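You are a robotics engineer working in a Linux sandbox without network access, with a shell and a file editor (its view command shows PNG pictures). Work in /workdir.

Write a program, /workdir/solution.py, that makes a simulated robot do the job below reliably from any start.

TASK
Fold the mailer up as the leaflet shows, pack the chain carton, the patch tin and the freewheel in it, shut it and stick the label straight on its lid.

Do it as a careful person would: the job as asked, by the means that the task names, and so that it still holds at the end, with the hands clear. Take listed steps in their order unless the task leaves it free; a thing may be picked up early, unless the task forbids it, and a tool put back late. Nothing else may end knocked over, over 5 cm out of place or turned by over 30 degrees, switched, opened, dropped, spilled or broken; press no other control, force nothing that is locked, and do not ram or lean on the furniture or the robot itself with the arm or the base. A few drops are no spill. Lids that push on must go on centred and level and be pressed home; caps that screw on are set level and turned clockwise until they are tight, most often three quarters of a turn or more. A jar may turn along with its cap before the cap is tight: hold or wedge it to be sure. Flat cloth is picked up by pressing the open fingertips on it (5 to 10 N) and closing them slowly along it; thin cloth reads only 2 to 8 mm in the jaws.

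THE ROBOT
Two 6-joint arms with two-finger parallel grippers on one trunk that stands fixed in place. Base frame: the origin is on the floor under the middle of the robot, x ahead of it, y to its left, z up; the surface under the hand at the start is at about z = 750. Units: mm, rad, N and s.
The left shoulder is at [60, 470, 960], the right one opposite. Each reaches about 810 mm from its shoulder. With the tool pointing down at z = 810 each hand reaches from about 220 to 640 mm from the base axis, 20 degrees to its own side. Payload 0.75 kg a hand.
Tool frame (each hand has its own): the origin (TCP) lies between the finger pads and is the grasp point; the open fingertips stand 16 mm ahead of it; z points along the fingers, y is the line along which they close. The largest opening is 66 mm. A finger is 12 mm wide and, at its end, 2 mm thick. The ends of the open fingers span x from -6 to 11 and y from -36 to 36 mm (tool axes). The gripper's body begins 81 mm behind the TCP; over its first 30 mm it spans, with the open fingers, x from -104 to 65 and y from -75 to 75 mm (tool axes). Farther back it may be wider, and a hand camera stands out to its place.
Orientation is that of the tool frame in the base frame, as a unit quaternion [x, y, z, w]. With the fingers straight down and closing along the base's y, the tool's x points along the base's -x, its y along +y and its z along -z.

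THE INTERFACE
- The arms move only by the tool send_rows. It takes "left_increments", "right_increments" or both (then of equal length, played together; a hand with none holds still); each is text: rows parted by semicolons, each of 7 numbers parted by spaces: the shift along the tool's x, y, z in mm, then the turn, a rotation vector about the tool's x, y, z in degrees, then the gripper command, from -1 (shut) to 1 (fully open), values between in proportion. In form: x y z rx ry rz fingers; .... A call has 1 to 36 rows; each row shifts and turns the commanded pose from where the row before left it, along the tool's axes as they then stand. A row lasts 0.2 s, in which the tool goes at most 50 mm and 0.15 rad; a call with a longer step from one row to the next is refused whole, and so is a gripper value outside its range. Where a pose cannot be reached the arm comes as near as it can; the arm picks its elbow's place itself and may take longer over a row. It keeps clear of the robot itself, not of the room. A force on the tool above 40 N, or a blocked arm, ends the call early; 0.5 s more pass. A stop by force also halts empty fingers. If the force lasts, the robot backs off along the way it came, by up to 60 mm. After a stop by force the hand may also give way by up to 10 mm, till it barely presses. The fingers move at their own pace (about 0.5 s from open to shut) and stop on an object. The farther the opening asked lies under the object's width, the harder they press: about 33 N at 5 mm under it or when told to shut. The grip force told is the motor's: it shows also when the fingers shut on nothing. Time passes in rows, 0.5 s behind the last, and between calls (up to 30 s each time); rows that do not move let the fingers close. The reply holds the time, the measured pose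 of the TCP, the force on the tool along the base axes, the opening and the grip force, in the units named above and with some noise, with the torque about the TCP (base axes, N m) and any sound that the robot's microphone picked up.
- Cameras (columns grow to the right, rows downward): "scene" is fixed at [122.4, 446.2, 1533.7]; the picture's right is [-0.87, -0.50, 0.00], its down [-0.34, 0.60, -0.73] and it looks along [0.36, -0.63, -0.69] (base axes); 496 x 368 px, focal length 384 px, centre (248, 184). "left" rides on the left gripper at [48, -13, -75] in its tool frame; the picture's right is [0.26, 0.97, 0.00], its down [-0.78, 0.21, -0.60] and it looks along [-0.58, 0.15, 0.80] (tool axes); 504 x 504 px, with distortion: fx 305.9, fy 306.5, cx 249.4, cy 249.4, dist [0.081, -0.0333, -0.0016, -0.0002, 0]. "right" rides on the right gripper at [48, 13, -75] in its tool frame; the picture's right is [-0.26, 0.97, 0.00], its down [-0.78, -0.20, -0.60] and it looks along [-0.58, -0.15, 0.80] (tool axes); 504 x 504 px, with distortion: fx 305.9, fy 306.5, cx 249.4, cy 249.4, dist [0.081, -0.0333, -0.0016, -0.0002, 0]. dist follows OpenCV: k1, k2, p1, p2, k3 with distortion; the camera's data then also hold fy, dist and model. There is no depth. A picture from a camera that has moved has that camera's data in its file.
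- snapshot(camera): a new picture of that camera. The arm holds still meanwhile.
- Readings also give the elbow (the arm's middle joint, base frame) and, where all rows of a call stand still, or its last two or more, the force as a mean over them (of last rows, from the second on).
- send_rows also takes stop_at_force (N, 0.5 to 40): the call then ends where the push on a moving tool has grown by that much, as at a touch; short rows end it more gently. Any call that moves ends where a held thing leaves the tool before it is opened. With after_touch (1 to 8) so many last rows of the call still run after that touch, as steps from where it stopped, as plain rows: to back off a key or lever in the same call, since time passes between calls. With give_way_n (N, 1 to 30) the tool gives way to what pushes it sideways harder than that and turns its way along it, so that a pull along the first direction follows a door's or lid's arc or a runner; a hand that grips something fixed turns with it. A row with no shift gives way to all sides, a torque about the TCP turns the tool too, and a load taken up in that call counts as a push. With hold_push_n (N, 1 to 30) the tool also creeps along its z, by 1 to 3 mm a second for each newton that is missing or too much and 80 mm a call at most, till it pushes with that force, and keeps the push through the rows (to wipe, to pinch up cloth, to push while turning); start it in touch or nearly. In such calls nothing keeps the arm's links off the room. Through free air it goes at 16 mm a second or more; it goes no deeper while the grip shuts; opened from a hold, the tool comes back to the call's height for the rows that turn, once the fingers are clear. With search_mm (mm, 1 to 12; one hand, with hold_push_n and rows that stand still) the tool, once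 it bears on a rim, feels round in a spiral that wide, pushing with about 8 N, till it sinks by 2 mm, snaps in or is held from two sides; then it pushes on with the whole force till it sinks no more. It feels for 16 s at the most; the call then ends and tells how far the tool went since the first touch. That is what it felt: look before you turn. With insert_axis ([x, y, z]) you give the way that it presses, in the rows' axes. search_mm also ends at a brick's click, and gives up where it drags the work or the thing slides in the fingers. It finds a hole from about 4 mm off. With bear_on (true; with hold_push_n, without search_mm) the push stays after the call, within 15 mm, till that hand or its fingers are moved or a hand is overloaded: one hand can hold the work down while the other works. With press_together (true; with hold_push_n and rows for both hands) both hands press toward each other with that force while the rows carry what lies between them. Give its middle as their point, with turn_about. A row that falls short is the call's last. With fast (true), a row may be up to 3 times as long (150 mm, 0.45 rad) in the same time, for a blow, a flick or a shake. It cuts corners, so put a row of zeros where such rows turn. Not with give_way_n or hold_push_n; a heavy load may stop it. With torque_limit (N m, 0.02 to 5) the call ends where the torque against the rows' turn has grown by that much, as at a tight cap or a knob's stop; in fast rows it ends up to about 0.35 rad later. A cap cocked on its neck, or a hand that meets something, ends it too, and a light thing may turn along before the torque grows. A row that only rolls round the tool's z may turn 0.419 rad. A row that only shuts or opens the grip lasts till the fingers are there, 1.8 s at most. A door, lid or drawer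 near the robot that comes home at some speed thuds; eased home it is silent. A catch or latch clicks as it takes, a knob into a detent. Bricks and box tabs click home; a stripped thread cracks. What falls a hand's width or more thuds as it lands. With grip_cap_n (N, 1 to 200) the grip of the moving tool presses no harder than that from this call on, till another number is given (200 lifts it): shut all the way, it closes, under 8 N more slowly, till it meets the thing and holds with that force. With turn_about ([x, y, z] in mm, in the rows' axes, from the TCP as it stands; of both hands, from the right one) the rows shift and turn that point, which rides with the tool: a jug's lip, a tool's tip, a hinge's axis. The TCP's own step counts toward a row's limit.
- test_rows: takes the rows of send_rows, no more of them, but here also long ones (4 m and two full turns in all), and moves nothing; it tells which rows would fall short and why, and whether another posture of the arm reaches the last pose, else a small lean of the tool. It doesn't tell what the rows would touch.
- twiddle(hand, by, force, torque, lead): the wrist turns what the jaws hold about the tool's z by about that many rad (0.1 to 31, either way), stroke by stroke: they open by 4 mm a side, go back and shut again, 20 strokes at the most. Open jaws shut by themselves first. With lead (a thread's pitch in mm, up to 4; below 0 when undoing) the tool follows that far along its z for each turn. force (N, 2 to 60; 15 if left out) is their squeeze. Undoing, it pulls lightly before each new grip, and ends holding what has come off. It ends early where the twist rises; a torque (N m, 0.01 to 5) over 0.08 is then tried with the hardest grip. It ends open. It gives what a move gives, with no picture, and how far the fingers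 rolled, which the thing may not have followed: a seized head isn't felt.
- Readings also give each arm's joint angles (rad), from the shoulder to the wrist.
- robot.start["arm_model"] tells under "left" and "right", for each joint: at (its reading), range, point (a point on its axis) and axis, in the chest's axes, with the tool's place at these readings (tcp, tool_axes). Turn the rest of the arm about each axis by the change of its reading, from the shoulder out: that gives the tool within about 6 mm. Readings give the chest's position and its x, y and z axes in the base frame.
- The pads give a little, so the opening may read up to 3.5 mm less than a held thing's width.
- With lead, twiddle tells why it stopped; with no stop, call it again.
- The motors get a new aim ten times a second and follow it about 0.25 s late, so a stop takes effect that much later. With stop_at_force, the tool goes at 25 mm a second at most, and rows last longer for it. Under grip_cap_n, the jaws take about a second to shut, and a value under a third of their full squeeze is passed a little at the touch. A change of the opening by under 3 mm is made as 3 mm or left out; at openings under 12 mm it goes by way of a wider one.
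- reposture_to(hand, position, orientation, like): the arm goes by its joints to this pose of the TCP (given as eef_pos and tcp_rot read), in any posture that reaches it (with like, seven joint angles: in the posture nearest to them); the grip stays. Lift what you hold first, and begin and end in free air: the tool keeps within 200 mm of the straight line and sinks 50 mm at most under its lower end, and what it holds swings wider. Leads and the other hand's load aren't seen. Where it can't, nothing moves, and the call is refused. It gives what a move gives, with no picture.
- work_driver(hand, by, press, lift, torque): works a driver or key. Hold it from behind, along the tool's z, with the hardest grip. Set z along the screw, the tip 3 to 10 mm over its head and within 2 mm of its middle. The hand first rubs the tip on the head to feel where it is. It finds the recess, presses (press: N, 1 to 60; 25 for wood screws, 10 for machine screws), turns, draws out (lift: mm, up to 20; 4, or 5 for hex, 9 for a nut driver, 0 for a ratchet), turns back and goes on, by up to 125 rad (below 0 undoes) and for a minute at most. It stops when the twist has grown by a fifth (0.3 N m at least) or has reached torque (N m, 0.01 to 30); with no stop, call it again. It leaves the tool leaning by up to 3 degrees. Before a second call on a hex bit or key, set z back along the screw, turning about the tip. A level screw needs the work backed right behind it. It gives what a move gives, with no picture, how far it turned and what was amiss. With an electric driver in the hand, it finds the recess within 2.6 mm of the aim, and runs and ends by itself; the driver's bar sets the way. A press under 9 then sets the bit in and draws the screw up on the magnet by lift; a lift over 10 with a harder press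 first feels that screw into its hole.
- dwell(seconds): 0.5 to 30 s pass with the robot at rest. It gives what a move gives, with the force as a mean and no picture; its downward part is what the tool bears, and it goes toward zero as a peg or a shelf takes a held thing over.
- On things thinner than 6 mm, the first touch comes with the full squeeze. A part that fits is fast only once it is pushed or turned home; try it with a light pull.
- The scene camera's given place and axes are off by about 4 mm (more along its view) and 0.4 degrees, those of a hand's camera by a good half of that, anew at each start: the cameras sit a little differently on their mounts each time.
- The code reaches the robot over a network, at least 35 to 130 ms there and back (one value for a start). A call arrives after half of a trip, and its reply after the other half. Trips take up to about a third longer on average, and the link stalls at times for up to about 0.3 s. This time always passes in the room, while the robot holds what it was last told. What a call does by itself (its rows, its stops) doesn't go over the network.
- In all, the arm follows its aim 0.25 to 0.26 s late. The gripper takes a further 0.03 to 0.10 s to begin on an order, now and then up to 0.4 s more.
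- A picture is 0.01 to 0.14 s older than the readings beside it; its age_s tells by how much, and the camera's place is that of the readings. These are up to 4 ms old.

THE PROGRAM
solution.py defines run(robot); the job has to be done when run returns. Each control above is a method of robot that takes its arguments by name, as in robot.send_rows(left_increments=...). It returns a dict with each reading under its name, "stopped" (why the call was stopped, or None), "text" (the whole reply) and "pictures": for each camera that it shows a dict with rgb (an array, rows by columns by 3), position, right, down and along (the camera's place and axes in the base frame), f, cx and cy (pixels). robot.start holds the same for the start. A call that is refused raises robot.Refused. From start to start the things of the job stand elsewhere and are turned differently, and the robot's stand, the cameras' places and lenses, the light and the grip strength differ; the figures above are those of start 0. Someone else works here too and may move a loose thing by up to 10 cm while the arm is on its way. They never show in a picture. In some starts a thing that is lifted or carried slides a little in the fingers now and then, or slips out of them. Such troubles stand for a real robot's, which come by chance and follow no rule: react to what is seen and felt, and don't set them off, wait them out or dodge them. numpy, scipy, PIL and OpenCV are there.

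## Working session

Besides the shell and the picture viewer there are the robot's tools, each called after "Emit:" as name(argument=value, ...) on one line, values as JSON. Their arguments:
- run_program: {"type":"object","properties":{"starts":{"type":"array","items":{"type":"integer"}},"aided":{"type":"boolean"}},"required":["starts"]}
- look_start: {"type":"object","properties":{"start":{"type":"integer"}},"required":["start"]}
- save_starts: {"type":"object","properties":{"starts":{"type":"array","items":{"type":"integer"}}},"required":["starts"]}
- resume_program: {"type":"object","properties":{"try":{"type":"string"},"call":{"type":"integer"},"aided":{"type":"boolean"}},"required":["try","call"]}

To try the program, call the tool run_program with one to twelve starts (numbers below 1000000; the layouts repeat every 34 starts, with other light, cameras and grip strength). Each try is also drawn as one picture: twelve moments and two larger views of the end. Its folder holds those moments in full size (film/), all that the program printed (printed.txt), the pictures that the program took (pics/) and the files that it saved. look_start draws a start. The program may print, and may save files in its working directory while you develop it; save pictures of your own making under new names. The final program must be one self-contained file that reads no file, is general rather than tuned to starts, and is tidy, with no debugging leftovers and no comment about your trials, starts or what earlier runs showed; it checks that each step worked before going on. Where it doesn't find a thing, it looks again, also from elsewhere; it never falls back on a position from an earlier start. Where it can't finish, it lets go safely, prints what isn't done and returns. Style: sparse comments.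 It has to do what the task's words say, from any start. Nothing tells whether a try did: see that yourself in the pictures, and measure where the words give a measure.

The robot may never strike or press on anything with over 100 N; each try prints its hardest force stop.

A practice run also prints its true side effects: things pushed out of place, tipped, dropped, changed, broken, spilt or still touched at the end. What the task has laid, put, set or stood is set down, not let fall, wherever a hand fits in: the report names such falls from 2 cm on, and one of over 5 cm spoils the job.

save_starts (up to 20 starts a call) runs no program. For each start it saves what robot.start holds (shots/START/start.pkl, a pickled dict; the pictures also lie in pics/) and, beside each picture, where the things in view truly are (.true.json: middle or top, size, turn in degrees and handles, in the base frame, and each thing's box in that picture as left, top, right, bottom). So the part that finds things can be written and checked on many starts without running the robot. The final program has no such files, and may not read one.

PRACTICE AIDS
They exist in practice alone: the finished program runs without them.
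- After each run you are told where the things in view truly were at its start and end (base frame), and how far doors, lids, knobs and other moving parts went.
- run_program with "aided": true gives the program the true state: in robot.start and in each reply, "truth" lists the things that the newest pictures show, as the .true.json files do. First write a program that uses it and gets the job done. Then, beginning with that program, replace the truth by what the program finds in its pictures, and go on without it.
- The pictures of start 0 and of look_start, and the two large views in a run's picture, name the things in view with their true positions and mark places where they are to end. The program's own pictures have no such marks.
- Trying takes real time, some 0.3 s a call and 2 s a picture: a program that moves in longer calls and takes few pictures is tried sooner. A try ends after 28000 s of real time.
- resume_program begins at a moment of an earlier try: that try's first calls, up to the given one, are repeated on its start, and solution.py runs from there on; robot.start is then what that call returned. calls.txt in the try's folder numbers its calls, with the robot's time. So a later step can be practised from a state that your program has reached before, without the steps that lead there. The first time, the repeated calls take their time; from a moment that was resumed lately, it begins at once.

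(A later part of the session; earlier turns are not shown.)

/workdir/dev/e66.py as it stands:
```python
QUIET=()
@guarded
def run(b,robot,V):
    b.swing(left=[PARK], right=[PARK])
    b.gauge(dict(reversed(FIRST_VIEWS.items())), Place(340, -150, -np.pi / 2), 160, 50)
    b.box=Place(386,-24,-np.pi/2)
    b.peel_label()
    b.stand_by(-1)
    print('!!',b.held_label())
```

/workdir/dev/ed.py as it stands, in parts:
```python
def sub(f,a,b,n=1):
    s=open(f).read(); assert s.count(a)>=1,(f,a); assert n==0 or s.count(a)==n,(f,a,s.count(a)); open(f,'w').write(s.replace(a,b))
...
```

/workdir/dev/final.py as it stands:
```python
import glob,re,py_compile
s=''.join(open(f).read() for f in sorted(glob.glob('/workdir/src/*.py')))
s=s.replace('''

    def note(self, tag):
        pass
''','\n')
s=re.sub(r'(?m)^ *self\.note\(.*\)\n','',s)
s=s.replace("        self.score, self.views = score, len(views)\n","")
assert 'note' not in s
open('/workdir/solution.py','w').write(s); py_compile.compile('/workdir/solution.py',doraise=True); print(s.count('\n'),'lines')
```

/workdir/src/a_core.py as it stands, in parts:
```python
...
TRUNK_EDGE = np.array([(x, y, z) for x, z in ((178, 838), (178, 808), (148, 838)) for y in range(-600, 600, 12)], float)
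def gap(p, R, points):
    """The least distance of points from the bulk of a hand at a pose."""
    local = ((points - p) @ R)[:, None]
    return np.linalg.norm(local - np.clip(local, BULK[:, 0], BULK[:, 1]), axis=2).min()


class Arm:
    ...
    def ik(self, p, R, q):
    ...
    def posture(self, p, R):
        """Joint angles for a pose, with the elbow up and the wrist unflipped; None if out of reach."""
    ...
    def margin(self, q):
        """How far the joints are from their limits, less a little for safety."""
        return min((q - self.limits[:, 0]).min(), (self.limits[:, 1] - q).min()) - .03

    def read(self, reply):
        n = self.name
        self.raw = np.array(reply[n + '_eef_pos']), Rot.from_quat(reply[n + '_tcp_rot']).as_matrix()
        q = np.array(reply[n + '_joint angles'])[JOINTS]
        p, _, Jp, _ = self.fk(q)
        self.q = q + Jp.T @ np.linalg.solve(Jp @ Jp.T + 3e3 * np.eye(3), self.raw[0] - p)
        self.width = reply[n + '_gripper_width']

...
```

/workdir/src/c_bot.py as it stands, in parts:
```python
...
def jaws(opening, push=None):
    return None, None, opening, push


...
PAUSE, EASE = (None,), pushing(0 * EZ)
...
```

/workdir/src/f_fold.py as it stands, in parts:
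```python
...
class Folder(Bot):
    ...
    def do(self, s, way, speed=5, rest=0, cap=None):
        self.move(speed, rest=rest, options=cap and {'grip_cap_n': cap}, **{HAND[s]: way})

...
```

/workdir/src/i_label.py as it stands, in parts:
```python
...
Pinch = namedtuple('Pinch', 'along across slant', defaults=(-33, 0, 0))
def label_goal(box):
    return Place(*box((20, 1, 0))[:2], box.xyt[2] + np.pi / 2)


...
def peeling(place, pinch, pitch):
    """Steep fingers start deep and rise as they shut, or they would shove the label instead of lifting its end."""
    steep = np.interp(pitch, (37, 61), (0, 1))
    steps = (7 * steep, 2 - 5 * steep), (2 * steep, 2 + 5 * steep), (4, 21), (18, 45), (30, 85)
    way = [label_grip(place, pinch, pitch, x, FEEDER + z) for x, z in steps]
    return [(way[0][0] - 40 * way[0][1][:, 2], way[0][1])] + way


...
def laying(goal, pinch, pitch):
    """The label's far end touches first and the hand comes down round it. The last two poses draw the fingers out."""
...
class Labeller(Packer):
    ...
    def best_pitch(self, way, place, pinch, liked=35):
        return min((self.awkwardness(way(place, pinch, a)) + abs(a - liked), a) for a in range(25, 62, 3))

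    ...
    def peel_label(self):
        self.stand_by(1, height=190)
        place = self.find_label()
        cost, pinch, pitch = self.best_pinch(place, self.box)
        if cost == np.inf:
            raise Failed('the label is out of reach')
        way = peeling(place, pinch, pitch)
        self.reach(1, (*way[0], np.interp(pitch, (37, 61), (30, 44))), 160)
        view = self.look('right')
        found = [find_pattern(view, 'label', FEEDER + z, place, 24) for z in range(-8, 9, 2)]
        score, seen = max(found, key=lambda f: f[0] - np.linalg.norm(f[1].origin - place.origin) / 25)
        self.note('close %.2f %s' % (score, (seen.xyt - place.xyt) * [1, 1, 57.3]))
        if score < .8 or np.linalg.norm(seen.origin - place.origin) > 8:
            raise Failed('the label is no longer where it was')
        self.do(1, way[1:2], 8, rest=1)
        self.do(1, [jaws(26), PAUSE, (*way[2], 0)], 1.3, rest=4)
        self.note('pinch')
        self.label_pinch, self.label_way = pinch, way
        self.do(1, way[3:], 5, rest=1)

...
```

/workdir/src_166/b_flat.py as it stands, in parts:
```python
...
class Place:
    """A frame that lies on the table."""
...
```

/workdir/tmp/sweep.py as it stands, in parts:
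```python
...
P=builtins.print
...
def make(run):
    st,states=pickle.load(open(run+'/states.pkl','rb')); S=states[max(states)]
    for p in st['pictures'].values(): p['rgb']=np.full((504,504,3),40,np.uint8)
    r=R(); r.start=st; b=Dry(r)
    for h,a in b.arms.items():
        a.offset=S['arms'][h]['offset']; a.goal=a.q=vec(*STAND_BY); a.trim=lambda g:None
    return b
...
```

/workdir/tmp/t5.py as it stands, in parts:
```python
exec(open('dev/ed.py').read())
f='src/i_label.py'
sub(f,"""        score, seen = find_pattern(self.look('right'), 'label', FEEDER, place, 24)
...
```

View /workdir/tmp/m.png

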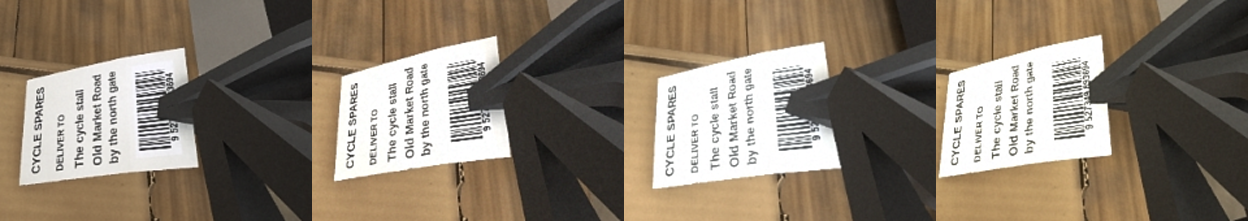

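```bash
cd /workdir && cat > tmp/cost3.py <<'E'
exec(open('tmp/sweep.py').read().split("if __name__")[0])
def lim(b,box):
    best=None
    for sl in range(-30,-61,-2):
        c,p=b.best_pitch(laying,label_goal(box),Pinch(slant=sl))
        if c>90: break
        best=sl,p,int(c)
    return best
def why(b,box,sl,pitch):
    way=laying(label_goal(box),Pinch(slant=sl),pitch); arm=b.arms['right']; q=arm.posture(*way[0]); o=''
    for pose in way[1:]:
        q,m=arm.ik(*pose,q); o+=' %.2f'%arm.margin(q)
    return o,np.round(q,2),int(min(gap(p, R, TRUNK_EDGE) for p, R in way))
for run in ('144_start319','144_start335'):
    b=make('runs/'+run); b.wall=-640
    for x,y in ((386,-24),(386,-45),(386,0),(400,-24),(372,-24)):
        P(run[-3:],x,y,[lim(b,Place(x,y,np.radians(t-90))) for t in (0,8,16,24)])
    P(why(b,Place(386,-24,np.radians(8-90)),-45,28)); P(why(b,Place(386,-24,np.radians(16-90)),-45,28))
E
time python tmp/cost3.py
```

```text
319 386 -24 [(-38, 34, 51), (-46, 31, 65), (-46, 34, 23), (-56, 55, 79)]
319 386 -45 [(-44, 34, 57), (-50, 31, 53), (-54, 58, 84), (-60, 58, 72)]
319 386 0 [(-32, 31, 54), (-40, 28, 67), (-42, 31, 25), (-50, 52, 72)]
319 400 -24 [(-38, 31, 64), (-44, 31, 57), (-48, 31, 34), (-56, 52, 78)]
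319 372 -24 [(-40, 34, 60), None, (-48, 58, 68), (-56, 55, 65)]
(' 0.08 0.08 0.05 0.02 0.06 0.13', array([ 1.36,  1.06,  0.97, -1.05,  1.86, -2.82]), 9)
(' 0.17 0.17 0.17 0.14 0.18 0.25', array([ 1.38,  0.94,  1.21, -1.1 ,  1.7 , -2.77]), 3)
335 386 -24 [(-38, 31, 53), (-44, 31, 46), (-46, 58, 59), (-56, 55, 77)]
335 386 -45 [(-44, 34, 56), (-50, 31, 53), (-54, 58, 82), (-60, 55, 58)]
335 386 0 [(-32, 31, 54), (-40, 28, 67), (-42, 31, 25), (-50, 52, 69)]
335 400 -24 [(-38, 31, 64), (-44, 28, 58), (-48, 31, 34), (-56, 52, 76)]
335 372 -24 [(-38, 34, 40), None, (-48, 58, 66), (-56, 55, 63)]
(' 0.08 0.08 0.06 0.03 0.07 0.14', array([ 1.38,  1.06,  0.98, -1.05,  1.82, -2.83]), 9)
(' 0.16 0.16 0.17 0.14 0.18 0.25', array([ 1.39,  0.94,  1.22, -1.11,  1.66, -2.78]), 3)
real	0m29.713s
user	0m29.817s
sys	0m0.077s
```

```bash
cd /workdir && python - <<'E'
exec(open('dev/ed.py').read())
f='src/i_label.py'
sub(f,'''    """Steep fingers start deep and rise as they shut, or they would shove the label instead of lifting its end."""''',
'''    """Steep fingers start deep, so as not to shove the label, and lift its end before they shut, clear of the glue."""''')
sub(f,"(7 * steep, 2 - 5 * steep), (2 * steep, 2 + 5 * steep)","(6 * steep, 2 - 4 * steep), (2.5 * steep, 2 + 5.5 * steep)")
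sub(f,"self.do(1, [jaws(26), PAUSE, (*way[2], 0)], 1.3, rest=4)","self.do(1, [jaws(26), PAUSE, (*way[2], 13), PAUSE, PAUSE, jaws(0)], 1.3, rest=4)")
E
sed -i "s/    print('!!',b.held_label())/    print('!!',b.label_pinch,np.round(b.held_label(),1))/" dev/e66.py; python dev/mk.py dev/e66.py; awk 'length>120' src/*.py
```

```text
(no output)
```

Emit:
run_program(starts=[180,352,351,319,260,115,216], aided=true)

```text
start 180: the program ran to its end; ended at 92 s after 32 calls; force stops 0; side effects: spares label is still touched; picture: runs/171_start180/film.png
truly, at the start (base frame, mm): mailer middle [394.0, -172.0, 751.0], turned -108.0 degrees; chain carton middle [502.0, 275.0, 759.0], turned 35.0 degrees; mailer inside top [398.0, -173.0, 753.0], turned -108.0 degrees; patch tin middle [572.0, 73.0, 758.0], turned -176.0 degrees; freewheel middle [360.0, 173.0, 758.0], turned -152.0 degrees; label middle [541.0, -463.0, 825.0], turned -59.0 degrees; mailer left front ear middle [347.0, -36.0, 751.0], turned to -0.0 degrees (shut 90.0, open 0.0); mailer left inner wall middle [453.0, 13.0, 751.0], turned to 0.0 degrees (shut 90.0, open 0.0); mailer left wall top middle [443.0, -20.0, 751.0], turned to 0.0 degrees (shut 90.0, open 0.0); mailer left outer wall middle [432.0, -53.0, 751.0], turned to -0.0 degrees (shut 90.0, open 0.0); mailer right outer wall middle [356.0, -291.0, 751.0], turned to -0.0 degrees (shut 90.0, open 0.0); mailer right wall top middle [345.0, -324.0, 751.0], turned to 0.0 degrees (shut 90.0, open 0.0); mailer right back ear middle [441.0, -308.0, 751.0], turned to 0.0 degrees (shut 90.0, open 0.0); mailer right inner wall middle [334.0, -357.0, 751.0], turned to 0.0 degrees (shut 90.0, open 0.0); mailer right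 front ear middle [276.0, -255.0, 751.0], turned to -0.0 degrees (shut 90.0, open 0.0); mailer back wall middle [478.0, -199.0, 751.0], turned to -0.0 degrees (shut 90.0, open 0.0)
truly, at the end (base frame, mm): mailer middle [394.0, -172.0, 751.0], turned -108.0 degrees; chain carton middle [502.0, 275.0, 759.0], turned 35.0 degrees; mailer inside top [398.0, -173.0, 753.0], turned -108.0 degrees; patch tin middle [572.0, 73.0, 758.0], turned -176.0 degrees; freewheel middle [360.0, 173.0, 758.0], turned -152.0 degrees; label middle [379.0, -45.0, 879.0], turned -89.0 degrees; mailer left front ear middle [347.0, -36.0, 751.0], turned to -0.0 degrees (shut 90.0, open 0.0); mailer left outer wall middle [432.0, -53.0, 751.0], turned to -0.0 degrees (shut 90.0, open 0.0); mailer front wall middle [310.0, -145.0, 751.0], turned to 0.0 degrees (shut 90.0, open 0.0); mailer left wall top middle [443.0, -20.0, 751.0], turned to 0.0 degrees (shut 90.0, open 0.0); mailer left inner wall middle [453.0, 13.0, 751.0], turned to 0.0 degrees (shut 90.0, open 0.0); mailer left back ear middle [512.0, -89.0, 751.0], turned to 0.0 degrees (shut 90.0, open 0.0); mailer back wall middle [478.0, -199.0, 751.0], turned to -0.0 degrees (shut 90.0, open 0.0); mailer right front ear middle [276.0, -255.0, 751.0], turned to -0.0 degrees (shut 90.0, open 0.0); mailer right outer wall middle [356.0, -291.0, 751.0], turned to -0.0 degrees (shut 90.0, open 0.0); mailer left lid wing middle [593.0, -126.0, 751.0], turned to 0.0 degrees (shut 90.0, open 0.0)
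truly, parts that move: mailer left front ear turns from 90 (shut) to 0 (open) degrees: -0 at the start, -0 to -0 on the way, -0 at the end; mailer left inner wall turns from 90 (shut) to 0 (open) degrees: 0 at the start, 0 to 0 on the way, 0 at the end; mailer left wall top turns from 90 (shut) to 0 (open) degrees: 0 at the start, 0 to 0 on the way, 0 at the end; mailer left outer wall turns from 90 (shut) to 0 (open) degrees: -0 at the start, -0 to -0 on the way, -0 at the end; mailer right outer wall turns from 90 (shut) to 0 (open) degrees: -0 at the start, -0 to -0 on the way, -0 at the end; mailer right wall top turns from 90 (shut) to 0 (open) degrees: 0 at the start, 0 to 0 on the way, 0 at the end; mailer right back ear turns from 90 (shut) to 0 (open) degrees: 0 at the start, 0 to 0 on the way, 0 at the end; mailer right inner wall turns from 90 (shut) to 0 (open) degrees: 0 at the start, 0 to 0 on the way, 0 at the end
!! Pinch(along=-33, across=0, slant=-10) [-32.1   2.9 -11. ]
END 32 92.4 [394 -172 751 y-108 t0]

start 352: the program ran to its end; ended at 92 s after 32 calls; force stops 0; side effects: spares label is still touched; picture: runs/171_start352/film.png
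truly, at the start (base frame, mm): mailer middle [306.0, -210.0, 751.0], turned -58.0 degrees; chain carton middle [537.0, 195.0, 759.0], turned -149.0 degrees; patch tin middle [308.0, 220.0, 758.0], turned -173.0 degrees; freewheel middle [250.0, 81.0, 758.0], turned -179.0 degrees; label middle [311.0, -612.0, 825.0], turned -70.0 degrees; mailer left lid wing middle [399.0, -28.0, 751.0], turned to 0.0 degrees (shut 90.0, open 0.0); mailer left back ear middle [319.0, -66.0, 751.0], turned to 0.0 degrees (shut 90.0, open 0.0); mailer right outer wall middle [372.0, -316.0, 751.0], turned to -0.0 degrees (shut 90.0, open 0.0); mailer right wall top middle [390.0, -345.0, 751.0], turned to 0.0 degrees (shut 90.0, open 0.0); mailer right back ear middle [440.0, -262.0, 751.0], turned to 0.0 degrees (shut 90.0, open 0.0); mailer right inner wall middle [408.0, -375.0, 751.0], turned to 0.0 degrees (shut 90.0, open 0.0); mailer right front ear middle [293.0, -353.0, 751.0], turned to -0.0 degrees (shut 90.0, open 0.0); mailer left wall top middle [222.0, -74.0, 751.0], turned to 0.0 degrees (shut 90.0, open 0.0); mailer left inner wall middle [204.0, -45.0, 751.0], turned to 0.0 degrees (shut 90.0, open 0.0); mailer left outer wall middle [240.0, -103.0, 751.0], turned to -0.0 degrees (shut 90.0, open 0.0); mailer back wall middle [381.0, -163.0, 751.0], turned to -0.0 degrees (shut 90.0, open 0.0)
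truly, at the end (base frame, mm): mailer middle [306.0, -210.0, 751.0], turned -58.0 degrees; chain carton middle [537.0, 195.0, 759.0], turned -149.0 degrees; mailer inside top [310.0, -207.0, 753.0], turned -58.0 degrees; patch tin middle [308.0, 220.0, 758.0], turned -173.0 degrees; freewheel middle [250.0, 81.0, 758.0], turned -179.0 degrees; label middle [374.0, -46.0, 871.0], turned -90.0 degrees; mailer left back ear middle [319.0, -66.0, 751.0], turned to 0.0 degrees (shut 90.0, open 0.0); mailer left lid wing middle [399.0, -28.0, 751.0], turned to 0.0 degrees (shut 90.0, open 0.0); mailer left outer wall middle [240.0, -103.0, 751.0], turned to -0.0 degrees (shut 90.0, open 0.0); mailer left wall top middle [222.0, -74.0, 751.0], turned to 0.0 degrees (shut 90.0, open 0.0); mailer back wall middle [381.0, -163.0, 751.0], turned to -0.0 degrees (shut 90.0, open 0.0); mailer left inner wall middle [204.0, -45.0, 751.0], turned to 0.0 degrees (shut 90.0, open 0.0); mailer lid middle [455.0, -118.0, 751.0], turned to -0.0 degrees (shut 90.0, open 0.0); mailer tuck flap middle [525.0, -74.0, 751.0], turned to -0.0 degrees (shut 90.0, open 0.0); mailer left front ear middle [172.0, -157.0, 751.0], turned to -0.0 degrees (shut 90.0, open 0.0); mailer front wall middle [232.0, -256.0, 751.0], turned to 0.0 degrees (shut 90.0, open 0.0)
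truly, parts that move: mailer left lid wing turns from 90 (shut) to 0 (open) degrees: 0 at the start, 0 to 0 on the way, 0 at the end; mailer left back ear turns from 90 (shut) to 0 (open) degrees: 0 at the start, 0 to 0 on the way, 0 at the end; mailer right outer wall turns from 90 (shut) to 0 (open) degrees: -0 at the start, -0 to -0 on the way, -0 at the end; mailer right wall top turns from 90 (shut) to 0 (open) degrees: 0 at the start, 0 to 0 on the way, 0 at the end; mailer right back ear turns from 90 (shut) to 0 (open) degrees: 0 at the start, 0 to 0 on the way, 0 at the end; mailer right inner wall turns from 90 (shut) to 0 (open) degrees: 0 at the start, 0 to 0 on the way, 0 at the end; mailer right front ear turns from 90 (shut) to 0 (open) degrees: -0 at the start, -0 to -0 on the way, -0 at the end; mailer left wall top turns from 90 (shut) to 0 (open) degrees: 0 at the start, 0 to 0 on the way, 0 at the end
!! Pinch(along=-33, across=0, slant=-20) [-30.8  -4.2 -19. ]
END 32 91.7 [306 -210 751 y-58 t0]

start 351: the program ran to its end; ended at 92 s after 32 calls; force stops 0; side effects: spares label is still touched; picture: runs/171_start351/film.png
truly, at the start (base frame, mm): mailer middle [331.0, -121.0, 751.0], turned -123.0 degrees; chain carton middle [504.0, 131.0, 759.0], turned 36.0 degrees; mailer inside top [334.0, -123.0, 753.0], turned -123.0 degrees; patch tin middle [378.0, 319.0, 758.0], turned -6.0 degrees; freewheel middle [378.0, 174.0, 758.0], turned -16.0 degrees; label middle [430.0, -452.0, 825.0], turned -61.0 degrees; mailer left front ear middle [321.0, 22.0, 751.0], turned to -0.0 degrees (shut 90.0, open 0.0); mailer right outer wall middle [263.0, -226.0, 751.0], turned to -0.0 degrees (shut 90.0, open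 0.0); mailer back wall middle [405.0, -169.0, 751.0], turned to -0.0 degrees (shut 90.0, open 0.0); mailer front wall middle [257.0, -73.0, 751.0], turned to 0.0 degrees (shut 90.0, open 0.0); mailer right back ear middle [341.0, -265.0, 751.0], turned to 0.0 degrees (shut 90.0, open 0.0); mailer left inner wall middle [436.0, 42.0, 751.0], turned to 0.0 degrees (shut 90.0, open 0.0); mailer left wall top middle [418.0, 13.0, 751.0], turned to 0.0 degrees (shut 90.0, open 0.0); mailer right wall top middle [244.0, -255.0, 751.0], turned to 0.0 degrees (shut 90.0, open 0.0); mailer right front ear middle [196.0, -170.0, 751.0], turned to -0.0 degrees (shut 90.0, open 0.0); mailer left outer wall middle [399.0, -16.0, 751.0], turned to -0.0 degrees (shut 90.0, open 0.0)
truly, at the end (base frame, mm): mailer middle [331.0, -121.0, 751.0], turned -123.0 degrees; chain carton middle [504.0, 131.0, 759.0], turned 36.0 degrees; freewheel middle [378.0, 174.0, 758.0], turned -16.0 degrees; label middle [384.0, -50.0, 874.0], turned -91.0 degrees; mailer left outer wall middle [399.0, -16.0, 751.0], turned to -0.0 degrees (shut 90.0, open 0.0); mailer left front ear middle [321.0, 22.0, 751.0], turned to -0.0 degrees (shut 90.0, open 0.0); mailer front wall middle [257.0, -73.0, 751.0], turned to 0.0 degrees (shut 90.0, open 0.0); mailer left wall top middle [418.0, 13.0, 751.0], turned to 0.0 degrees (shut 90.0, open 0.0); mailer left back ear middle [466.0, -72.0, 751.0], turned to 0.0 degrees (shut 90.0, open 0.0); mailer back wall middle [405.0, -169.0, 751.0], turned to -0.0 degrees (shut 90.0, open 0.0); mailer left inner wall middle [436.0, 42.0, 751.0], turned to 0.0 degrees (shut 90.0, open 0.0); mailer right front ear middle [196.0, -170.0, 751.0], turned to -0.0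 degrees (shut 90.0, open 0.0); mailer right outer wall middle [263.0, -226.0, 751.0], turned to -0.0 degrees (shut 90.0, open 0.0); mailer left lid wing middle [535.0, -128.0, 751.0], turned to 0.0 degrees (shut 90.0, open 0.0); mailer lid middle [477.0, -216.0, 751.0], turned to -0.0 degrees (shut 90.0, open 0.0); mailer right back ear middle [341.0, -265.0, 751.0], turned to 0.0 degrees (shut 90.0, open 0.0)
truly, parts that move: mailer left front ear turns from 90 (shut) to 0 (open) degrees: -0 at the start, -0 to -0 on the way, -0 at the end; mailer right outer wall turns from 90 (shut) to 0 (open) degrees: -0 at the start, -0 to -0 on the way, -0 at the end; mailer back wall turns from 90 (shut) to 0 (open) degrees: -0 at the start, -0 to -0 on the way, -0 at the end; mailer front wall turns from 90 (shut) to 0 (open) degrees: 0 at the start, 0 to 0 on the way, 0 at the end; mailer right back ear turns from 90 (shut) to 0 (open) degrees: 0 at the start, 0 to 0 on the way, 0 at the end; mailer left inner wall turns from 90 (shut) to 0 (open) degrees: 0 at the start, 0 to 0 on the way, 0 at the end; mailer left wall top turns from 90 (shut) to 0 (open) degrees: 0 at the start, 0 to 0 on the way, 0 at the end; mailer right wall top turns from 90 (shut) to 0 (open) degrees: 0 at the start, 0 to 0 on the way, 0 at the end
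!! Pinch(along=-33, across=0, slant=0) [-30.7  -3.    0. ]
END 32 92.1 [331 -121 751 y-123 t0]

start 319: the program ran to its end; ended at 97 s after 32 calls; force stops 0; side effects: spares label is still touched; picture: runs/171_start319/film.png
truly, at the start (base frame, mm): mailer middle [328.0, -123.0, 751.0], turned -129.0 degrees; chain carton middle [601.0, 176.0, 759.0], turned 9.0 degrees; mailer inside top [331.0, -125.0, 753.0], turned -129.0 degrees; patch tin middle [479.0, 222.0, 758.0], turned -48.0 degrees; freewheel middle [565.0, 57.0, 758.0], turned 53.0 degrees; label middle [590.0, -471.0, 825.0], turned -57.0 degrees; mailer right back ear middle [323.0, -266.0, 751.0], turned to 0.0 degrees (shut 90.0, open 0.0); mailer back wall middle [396.0, -178.0, 751.0], turned to -0.0 degrees (shut 90.0, open 0.0); mailer right outer wall middle [249.0, -220.0, 751.0], turned to -0.0 degrees (shut 90.0, open 0.0); mailer right lid wing middle [397.0, -315.0, 751.0], turned to 0.0 degrees (shut 90.0, open 0.0); mailer left front ear middle [333.0, 21.0, 751.0], turned to -0.0 degrees (shut 90.0, open 0.0); mailer right wall top middle [227.0, -247.0, 751.0], turned to 0.0 degrees (shut 90.0, open 0.0); mailer lid middle [463.0, -233.0, 751.0], turned to -0.0 degrees (shut 90.0, open 0.0); mailer right inner wall middle [206.0, -273.0, 751.0], turned to 0.0 degrees (shut 90.0, open 0.0); mailer front wall middle [260.0, -67.0, 751.0], turned to 0.0 degrees (shut 90.0, open 0.0); mailer left outer wall middle [407.0, -26.0, 751.0], turned to -0.0 degrees (shut 90.0, open 0.0)
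truly, at the end (base frame, mm): mailer middle [328.0, -123.0, 751.0], turned -129.0 degrees; chain carton middle [601.0, 176.0, 759.0], turned 9.0 degrees; mailer inside top [331.0, -125.0, 753.0], turned -129.0 degrees; patch tin middle [479.0, 222.0, 758.0], turned -48.0 degrees; freewheel middle [565.0, 57.0, 758.0], turned 53.0 degrees; label middle [380.0, -49.0, 874.0], turned -89.0 degrees; mailer left front ear middle [333.0, 21.0, 751.0], turned to -0.0 degrees (shut 90.0, open 0.0); mailer left outer wall middle [407.0, -26.0, 751.0], turned to -0.0 degrees (shut 90.0, open 0.0); mailer front wall middle [260.0, -67.0, 751.0], turned to 0.0 degrees (shut 90.0, open 0.0); mailer left wall top middle [429.0, 1.0, 751.0], turned to 0.0 degrees (shut 90.0, open 0.0); mailer left back ear middle [468.0, -88.0, 751.0], turned to 0.0 degrees (shut 90.0, open 0.0); mailer left inner wall middle [451.0, 28.0, 751.0], turned to 0.0 degrees (shut 90.0, open 0.0); mailer back wall middle [396.0, -178.0, 751.0], turned to -0.0 degrees (shut 90.0, open 0.0); mailer right outer wall middle [249.0, -220.0, 751.0], turned to -0.0 degrees (shut 90.0, open 0.0); mailer left lid wing middle [530.0, -151.0, 751.0], turned to 0.0 degrees (shut 90.0, open 0.0); mailer right back ear middle [323.0, -266.0, 751.0], turned to 0.0 degrees (shut 90.0, open 0.0)
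truly, parts that move: mailer right back ear turns from 90 (shut) to 0 (open) degrees: 0 at the start, 0 to 0 on the way, 0 at the end; mailer back wall turns from 90 (shut) to 0 (open) degrees: -0 at the start, -0 to -0 on the way, -0 at the end; mailer right outer wall turns from 90 (shut) to 0 (open) degrees: -0 at the start, -0 to -0 on the way, -0 at the end; mailer right lid wing turns from 90 (shut) to 0 (open) degrees: 0 at the start, 0 to 0 on the way, 0 at the end; mailer left front ear turns from 90 (shut) to 0 (open) degrees: -0 at the start, -0 to -0 on the way, -0 at the end; mailer right wall top turns from 90 (shut) to 0 (open) degrees: 0 at the start, 0 to 0 on the way, 0 at the end; mailer lid turns from 90 (shut) to 0 (open) degrees: -0 at the start, -0 to -0 on the way, -0 at the end; mailer right inner wall turns from 90 (shut) to 0 (open) degrees: 0 at the start, 0 to 0 on the way, 0 at the end
!! Pinch(along=-33, across=0, slant=-10) [-31.6   2.9 -11. ]
END 32 96.9 [328 -123 751 y-129 t0]

start 260: the program ran to its end; ended at 92 s after 32 calls; force stops 0; side effects: spares label is still touched; picture: runs/171_start260/film.png
truly, at the start (base frame, mm): mailer middle [318.0, -109.0, 751.0], turned -92.0 degrees; chain carton middle [571.0, 212.0, 759.0], turned -81.0 degrees; mailer inside top [322.0, -109.0, 753.0], turned -92.0 degrees; patch tin middle [469.0, 78.0, 758.0], turned 85.0 degrees; freewheel middle [420.0, 176.0, 758.0], turned 64.0 degrees; label middle [428.0, -481.0, 825.0], turned -72.0 degrees; mailer right back ear middle [401.0, -227.0, 751.0], turned to 0.0 degrees (shut 90.0, open 0.0); mailer back wall middle [406.0, -112.0, 751.0], turned to -0.0 degrees (shut 90.0, open 0.0); mailer right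 outer wall middle [314.0, -234.0, 751.0], turned to -0.0 degrees (shut 90.0, open 0.0); mailer right wall top middle [313.0, -269.0, 751.0], turned to 0.0 degrees (shut 90.0, open 0.0); mailer right lid wing middle [489.0, -220.0, 751.0], turned to 0.0 degrees (shut 90.0, open 0.0); mailer right inner wall middle [312.0, -303.0, 751.0], turned to 0.0 degrees (shut 90.0, open 0.0); mailer lid middle [492.0, -115.0, 751.0], turned to -0.0 degrees (shut 90.0, open 0.0); mailer right front ear middle [227.0, -221.0, 751.0], turned to -0.0 degrees (shut 90.0, open 0.0); mailer front wall middle [230.0, -106.0, 751.0], turned to 0.0 degrees (shut 90.0, open 0.0); mailer left inner wall middle [324.0, 85.0, 751.0], turned to 0.0 degrees (shut 90.0, open 0.0)
truly, at the end (base frame, mm): mailer middle [318.0, -109.0, 751.0], turned -92.0 degrees; chain carton middle [571.0, 212.0, 759.0], turned -81.0 degrees; mailer inside top [322.0, -109.0, 753.0], turned -92.0 degrees; patch tin middle [469.0, 78.0, 758.0], turned 85.0 degrees; freewheel middle [420.0, 176.0, 758.0], turned 64.0 degrees; label middle [376.0, -49.0, 876.0], turned -89.0 degrees; mailer left outer wall middle [322.0, 16.0, 751.0], turned to -0.0 degrees (shut 90.0, open 0.0); mailer left back ear middle [408.0, 3.0, 751.0], turned to 0.0 degrees (shut 90.0, open 0.0); mailer back wall middle [406.0, -112.0, 751.0], turned to -0.0 degrees (shut 90.0, open 0.0); mailer left wall top middle [323.0, 50.0, 751.0], turned to 0.0 degrees (shut 90.0, open 0.0); mailer left front ear middle [235.0, 8.0, 751.0], turned to -0.0 degrees (shut 90.0, open 0.0); mailer front wall middle [230.0, -106.0, 751.0], turned to 0.0 degrees (shut 90.0, open 0.0); mailer left inner wall middle [324.0, 85.0, 751.0], turned to 0.0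 degrees (shut 90.0, open 0.0); mailer left lid wing middle [496.0, -10.0, 751.0], turned to 0.0 degrees (shut 90.0, open 0.0); mailer lid middle [492.0, -115.0, 751.0], turned to -0.0 degrees (shut 90.0, open 0.0); mailer right outer wall middle [314.0, -234.0, 751.0], turned to -0.0 degrees (shut 90.0, open 0.0)
truly, parts that move: mailer right back ear turns from 90 (shut) to 0 (open) degrees: 0 at the start, 0 to 0 on the way, 0 at the end; mailer back wall turns from 90 (shut) to 0 (open) degrees: -0 at the start, -0 to -0 on the way, -0 at the end; mailer right outer wall turns from 90 (shut) to 0 (open) degrees: -0 at the start, -0 to -0 on the way, -0 at the end; mailer right wall top turns from 90 (shut) to 0 (open) degrees: 0 at the start, 0 to 0 on the way, 0 at the end; mailer right lid wing turns from 90 (shut) to 0 (open) degrees: 0 at the start, 0 to 0 on the way, 0 at the end; mailer right inner wall turns from 90 (shut) to 0 (open) degrees: 0 at the start, 0 to 0 on the way, 0 at the end; mailer lid turns from 90 (shut) to 0 (open) degrees: -0 at the start, -0 to -0 on the way, -0 at the end; mailer right front ear turns from 90 (shut) to 0 (open) degrees: -0 at the start, -0 to -0 on the way, -0 at the end
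!! Pinch(along=-33, across=0, slant=-10) [-35.3  -2.3 -10. ]
END 32 91.7 [318 -109 751 y-92 t0]

start 115: the program ran to its end; ended at 93 s after 32 calls; force stops 0; side effects: spares label is still touched; picture: runs/171_start115/film.png
truly, at the start (base frame, mm): mailer middle [328.0, -123.0, 751.0], turned -129.0 degrees; chain carton middle [601.0, 176.0, 759.0], turned 9.0 degrees; mailer inside top [331.0, -125.0, 753.0], turned -129.0 degrees; patch tin middle [479.0, 222.0, 758.0], turned -48.0 degrees; freewheel middle [565.0, 57.0, 758.0], turned 53.0 degrees; label middle [590.0, -471.0, 825.0], turned -57.0 degrees; mailer right lid wing middle [397.0, -315.0, 751.0], turned to 0.0 degrees (shut 90.0, open 0.0); mailer lid middle [463.0, -233.0, 751.0], turned to -0.0 degrees (shut 90.0, open 0.0); mailer right back ear middle [323.0, -266.0, 751.0], turned to 0.0 degrees (shut 90.0, open 0.0); mailer left front ear middle [333.0, 21.0, 751.0], turned to -0.0 degrees (shut 90.0, open 0.0); mailer tuck flap middle [528.0, -285.0, 751.0], turned to -0.0 degrees (shut 90.0, open 0.0); mailer back wall middle [396.0, -178.0, 751.0], turned to -0.0 degrees (shut 90.0, open 0.0); mailer left wall top middle [429.0, 1.0, 751.0], turned to 0.0 degrees (shut 90.0, open 0.0); mailer left inner wall middle [451.0, 28.0, 751.0], turned to 0.0 degrees (shut 90.0, open 0.0); mailer left outer wall middle [407.0, -26.0, 751.0], turned to -0.0 degrees (shut 90.0, open 0.0); mailer left lid wing middle [530.0, -151.0, 751.0], turned to 0.0 degrees (shut 90.0, open 0.0)
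truly, at the end (base frame, mm): mailer middle [328.0, -123.0, 751.0], turned -129.0 degrees; chain carton middle [601.0, 176.0, 759.0], turned 9.0 degrees; mailer inside top [331.0, -125.0, 753.0], turned -129.0 degrees; patch tin middle [479.0, 222.0, 758.0], turned -48.0 degrees; freewheel middle [565.0, 57.0, 758.0], turned 53.0 degrees; label middle [377.0, -51.0, 877.0], turned -90.0 degrees; mailer left front ear middle [333.0, 21.0, 751.0], turned to -0.0 degrees (shut 90.0, open 0.0); mailer left outer wall middle [407.0, -26.0, 751.0], turned to -0.0 degrees (shut 90.0, open 0.0); mailer front wall middle [260.0, -67.0, 751.0], turned to 0.0 degrees (shut 90.0, open 0.0); mailer left wall top middle [429.0, 1.0, 751.0], turned to 0.0 degrees (shut 90.0, open 0.0); mailer left back ear middle [468.0, -88.0, 751.0], turned to 0.0 degrees (shut 90.0, open 0.0); mailer left inner wall middle [451.0, 28.0, 751.0], turned to 0.0 degrees (shut 90.0, open 0.0); mailer back wall middle [396.0, -178.0, 751.0], turned to -0.0 degrees (shut 90.0, open 0.0); mailer right outer wall middle [249.0, -220.0, 751.0], turned to -0.0 degrees (shut 90.0, open 0.0); mailer right back ear middle [323.0, -266.0, 751.0], turned to 0.0 degrees (shut 90.0, open 0.0); mailer left lid wing middle [530.0, -151.0, 751.0], turned to 0.0 degrees (shut 90.0, open 0.0)
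truly, parts that move: mailer right lid wing turns from 90 (shut) to 0 (open) degrees: 0 at the start, 0 to 0 on the way, 0 at the end; mailer lid turns from 90 (shut) to 0 (open) degrees: -0 at the start, -0 to -0 on the way, -0 at the end; mailer right back ear turns from 90 (shut) to 0 (open) degrees: 0 at the start, 0 to 0 on the way, 0 at the end; mailer left front ear turns from 90 (shut) to 0 (open) degrees: -0 at the start, -0 to -0 on the way, -0 at the end; mailer tuck flap turns from 90 (shut) to 0 (open) degrees: -0 at the start, -0 to -0 on the way, -0 at the end; mailer back wall turns from 90 (shut) to 0 (open) degrees: -0 at the start, -0 to -0 on the way, -0 at the end; mailer left wall top turns from 90 (shut) to 0 (open) degrees: 0 at the start, 0 to 0 on the way, 0 at the end; mailer left inner wall turns from 90 (shut) to 0 (open) degrees: 0 at the start, 0 to 0 on the way, 0 at the end
!! Pinch(along=-33, across=0, slant=-10) [-30.7   1.6 -10. ]
END 32 93.2 [328 -123 751 y-129 t0]

start 216: the program ran to its end; ended at 91 s after 32 calls; force stops 0; side effects: spares label is still touched; picture: runs/171_start216/film.png
truly, at the start (base frame, mm): mailer middle [306.0, -210.0, 751.0], turned -58.0 degrees; chain carton middle [537.0, 195.0, 759.0], turned -149.0 degrees; mailer inside top [310.0, -207.0, 753.0], turned -58.0 degrees; patch tin middle [308.0, 220.0, 758.0], turned -173.0 degrees; freewheel middle [250.0, 81.0, 758.0], turned -179.0 degrees; label middle [311.0, -612.0, 825.0], turned -70.0 degrees; mailer left lid wing middle [399.0, -28.0, 751.0], turned to 0.0 degrees (shut 90.0, open 0.0); mailer left back ear middle [319.0, -66.0, 751.0], turned to 0.0 degrees (shut 90.0, open 0.0); mailer left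 wall top middle [222.0, -74.0, 751.0], turned to 0.0 degrees (shut 90.0, open 0.0); mailer left outer wall middle [240.0, -103.0, 751.0], turned to -0.0 degrees (shut 90.0, open 0.0); mailer left inner wall middle [204.0, -45.0, 751.0], turned to 0.0 degrees (shut 90.0, open 0.0); mailer lid middle [455.0, -118.0, 751.0], turned to -0.0 degrees (shut 90.0, open 0.0); mailer back wall middle [381.0, -163.0, 751.0], turned to -0.0 degrees (shut 90.0, open 0.0); mailer tuck flap middle [525.0, -74.0, 751.0], turned to -0.0 degrees (shut 90.0, open 0.0); mailer right outer wall middle [372.0, -316.0, 751.0], turned to -0.0 degrees (shut 90.0, open 0.0); mailer right wall top middle [390.0, -345.0, 751.0], turned to 0.0 degrees (shut 90.0, open 0.0)
truly, at the end (base frame, mm): mailer middle [306.0, -210.0, 751.0], turned -58.0 degrees; chain carton middle [537.0, 195.0, 759.0], turned -149.0 degrees; mailer inside top [310.0, -207.0, 753.0], turned -58.0 degrees; patch tin middle [308.0, 220.0, 758.0], turned -173.0 degrees; freewheel middle [250.0, 81.0, 758.0], turned -179.0 degrees; label middle [371.0, -46.0, 871.0], turned -89.0 degrees; mailer left back ear middle [319.0, -66.0, 751.0], turned to 0.0 degrees (shut 90.0, open 0.0); mailer left lid wing middle [399.0, -28.0, 751.0], turned to 0.0 degrees (shut 90.0, open 0.0); mailer left outer wall middle [240.0, -103.0, 751.0], turned to -0.0 degrees (shut 90.0, open 0.0); mailer left wall top middle [222.0, -74.0, 751.0], turned to 0.0 degrees (shut 90.0, open 0.0); mailer back wall middle [381.0, -163.0, 751.0], turned to -0.0 degrees (shut 90.0, open 0.0); mailer left inner wall middle [204.0, -45.0, 751.0], turned to 0.0 degrees (shut 90.0, open 0.0); mailer lid middle [455.0, -118.0, 751.0], turned to -0.0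 degrees (shut 90.0, open 0.0); mailer tuck flap middle [525.0, -74.0, 751.0], turned to -0.0 degrees (shut 90.0, open 0.0); mailer left front ear middle [172.0, -157.0, 751.0], turned to -0.0 degrees (shut 90.0, open 0.0); mailer front wall middle [232.0, -256.0, 751.0], turned to 0.0 degrees (shut 90.0, open 0.0)
truly, parts that move: mailer left lid wing turns from 90 (shut) to 0 (open) degrees: 0 at the start, 0 to 0 on the way, 0 at the end; mailer left back ear turns from 90 (shut) to 0 (open) degrees: 0 at the start, 0 to 0 on the way, 0 at the end; mailer left wall top turns from 90 (shut) to 0 (open) degrees: 0 at the start, 0 to 0 on the way, 0 at the end; mailer left outer wall turns from 90 (shut) to 0 (open) degrees: -0 at the start, -0 to -0 on the way, -0 at the end; mailer left inner wall turns from 90 (shut) to 0 (open) degrees: 0 at the start, 0 to 0 on the way, 0 at the end; mailer lid turns from 90 (shut) to 0 (open) degrees: -0 at the start, -0 to -0 on the way, -0 at the end; mailer back wall turns from 90 (shut) to 0 (open) degrees: -0 at the start, -0 to -0 on the way, -0 at the end; mailer tuck flap turns from 90 (shut) to 0 (open) degrees: -0 at the start, -0 to -0 on the way, -0 at the end
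!! Pinch(along=-33, across=0, slant=-20) [-29.4  -3.2 -21. ]
END 32 91.0 [306 -210 751 y-58 t0]
```

```bash
cd /workdir && python dev/final.py && python dev/unused.py && awk 'length>120' solution.py | wc -l && wc -l solution.py src/*.py
```

```text
2196 lines
clash set() dups ['__init__'] ['Failed', 'OutOfReach', 'Arm', 'Place', 'View', 'Bot', 'Edges', 'Folder', 'Closer', 'Packer', 'Labeller', 'Job']
global dups []
0
  2196 solution.py
   226 src/a_core.py
   122 src/b_flat.py
   261 src/c_bot.py
    92 src/d_box.py
   195 src/e_eye.py
   509 src/f_fold.py
   157 src/g_lid.py
   280 src/h_pack.py
   186 src/i_label.py
   229 src/j_job.py
  4453 total
```

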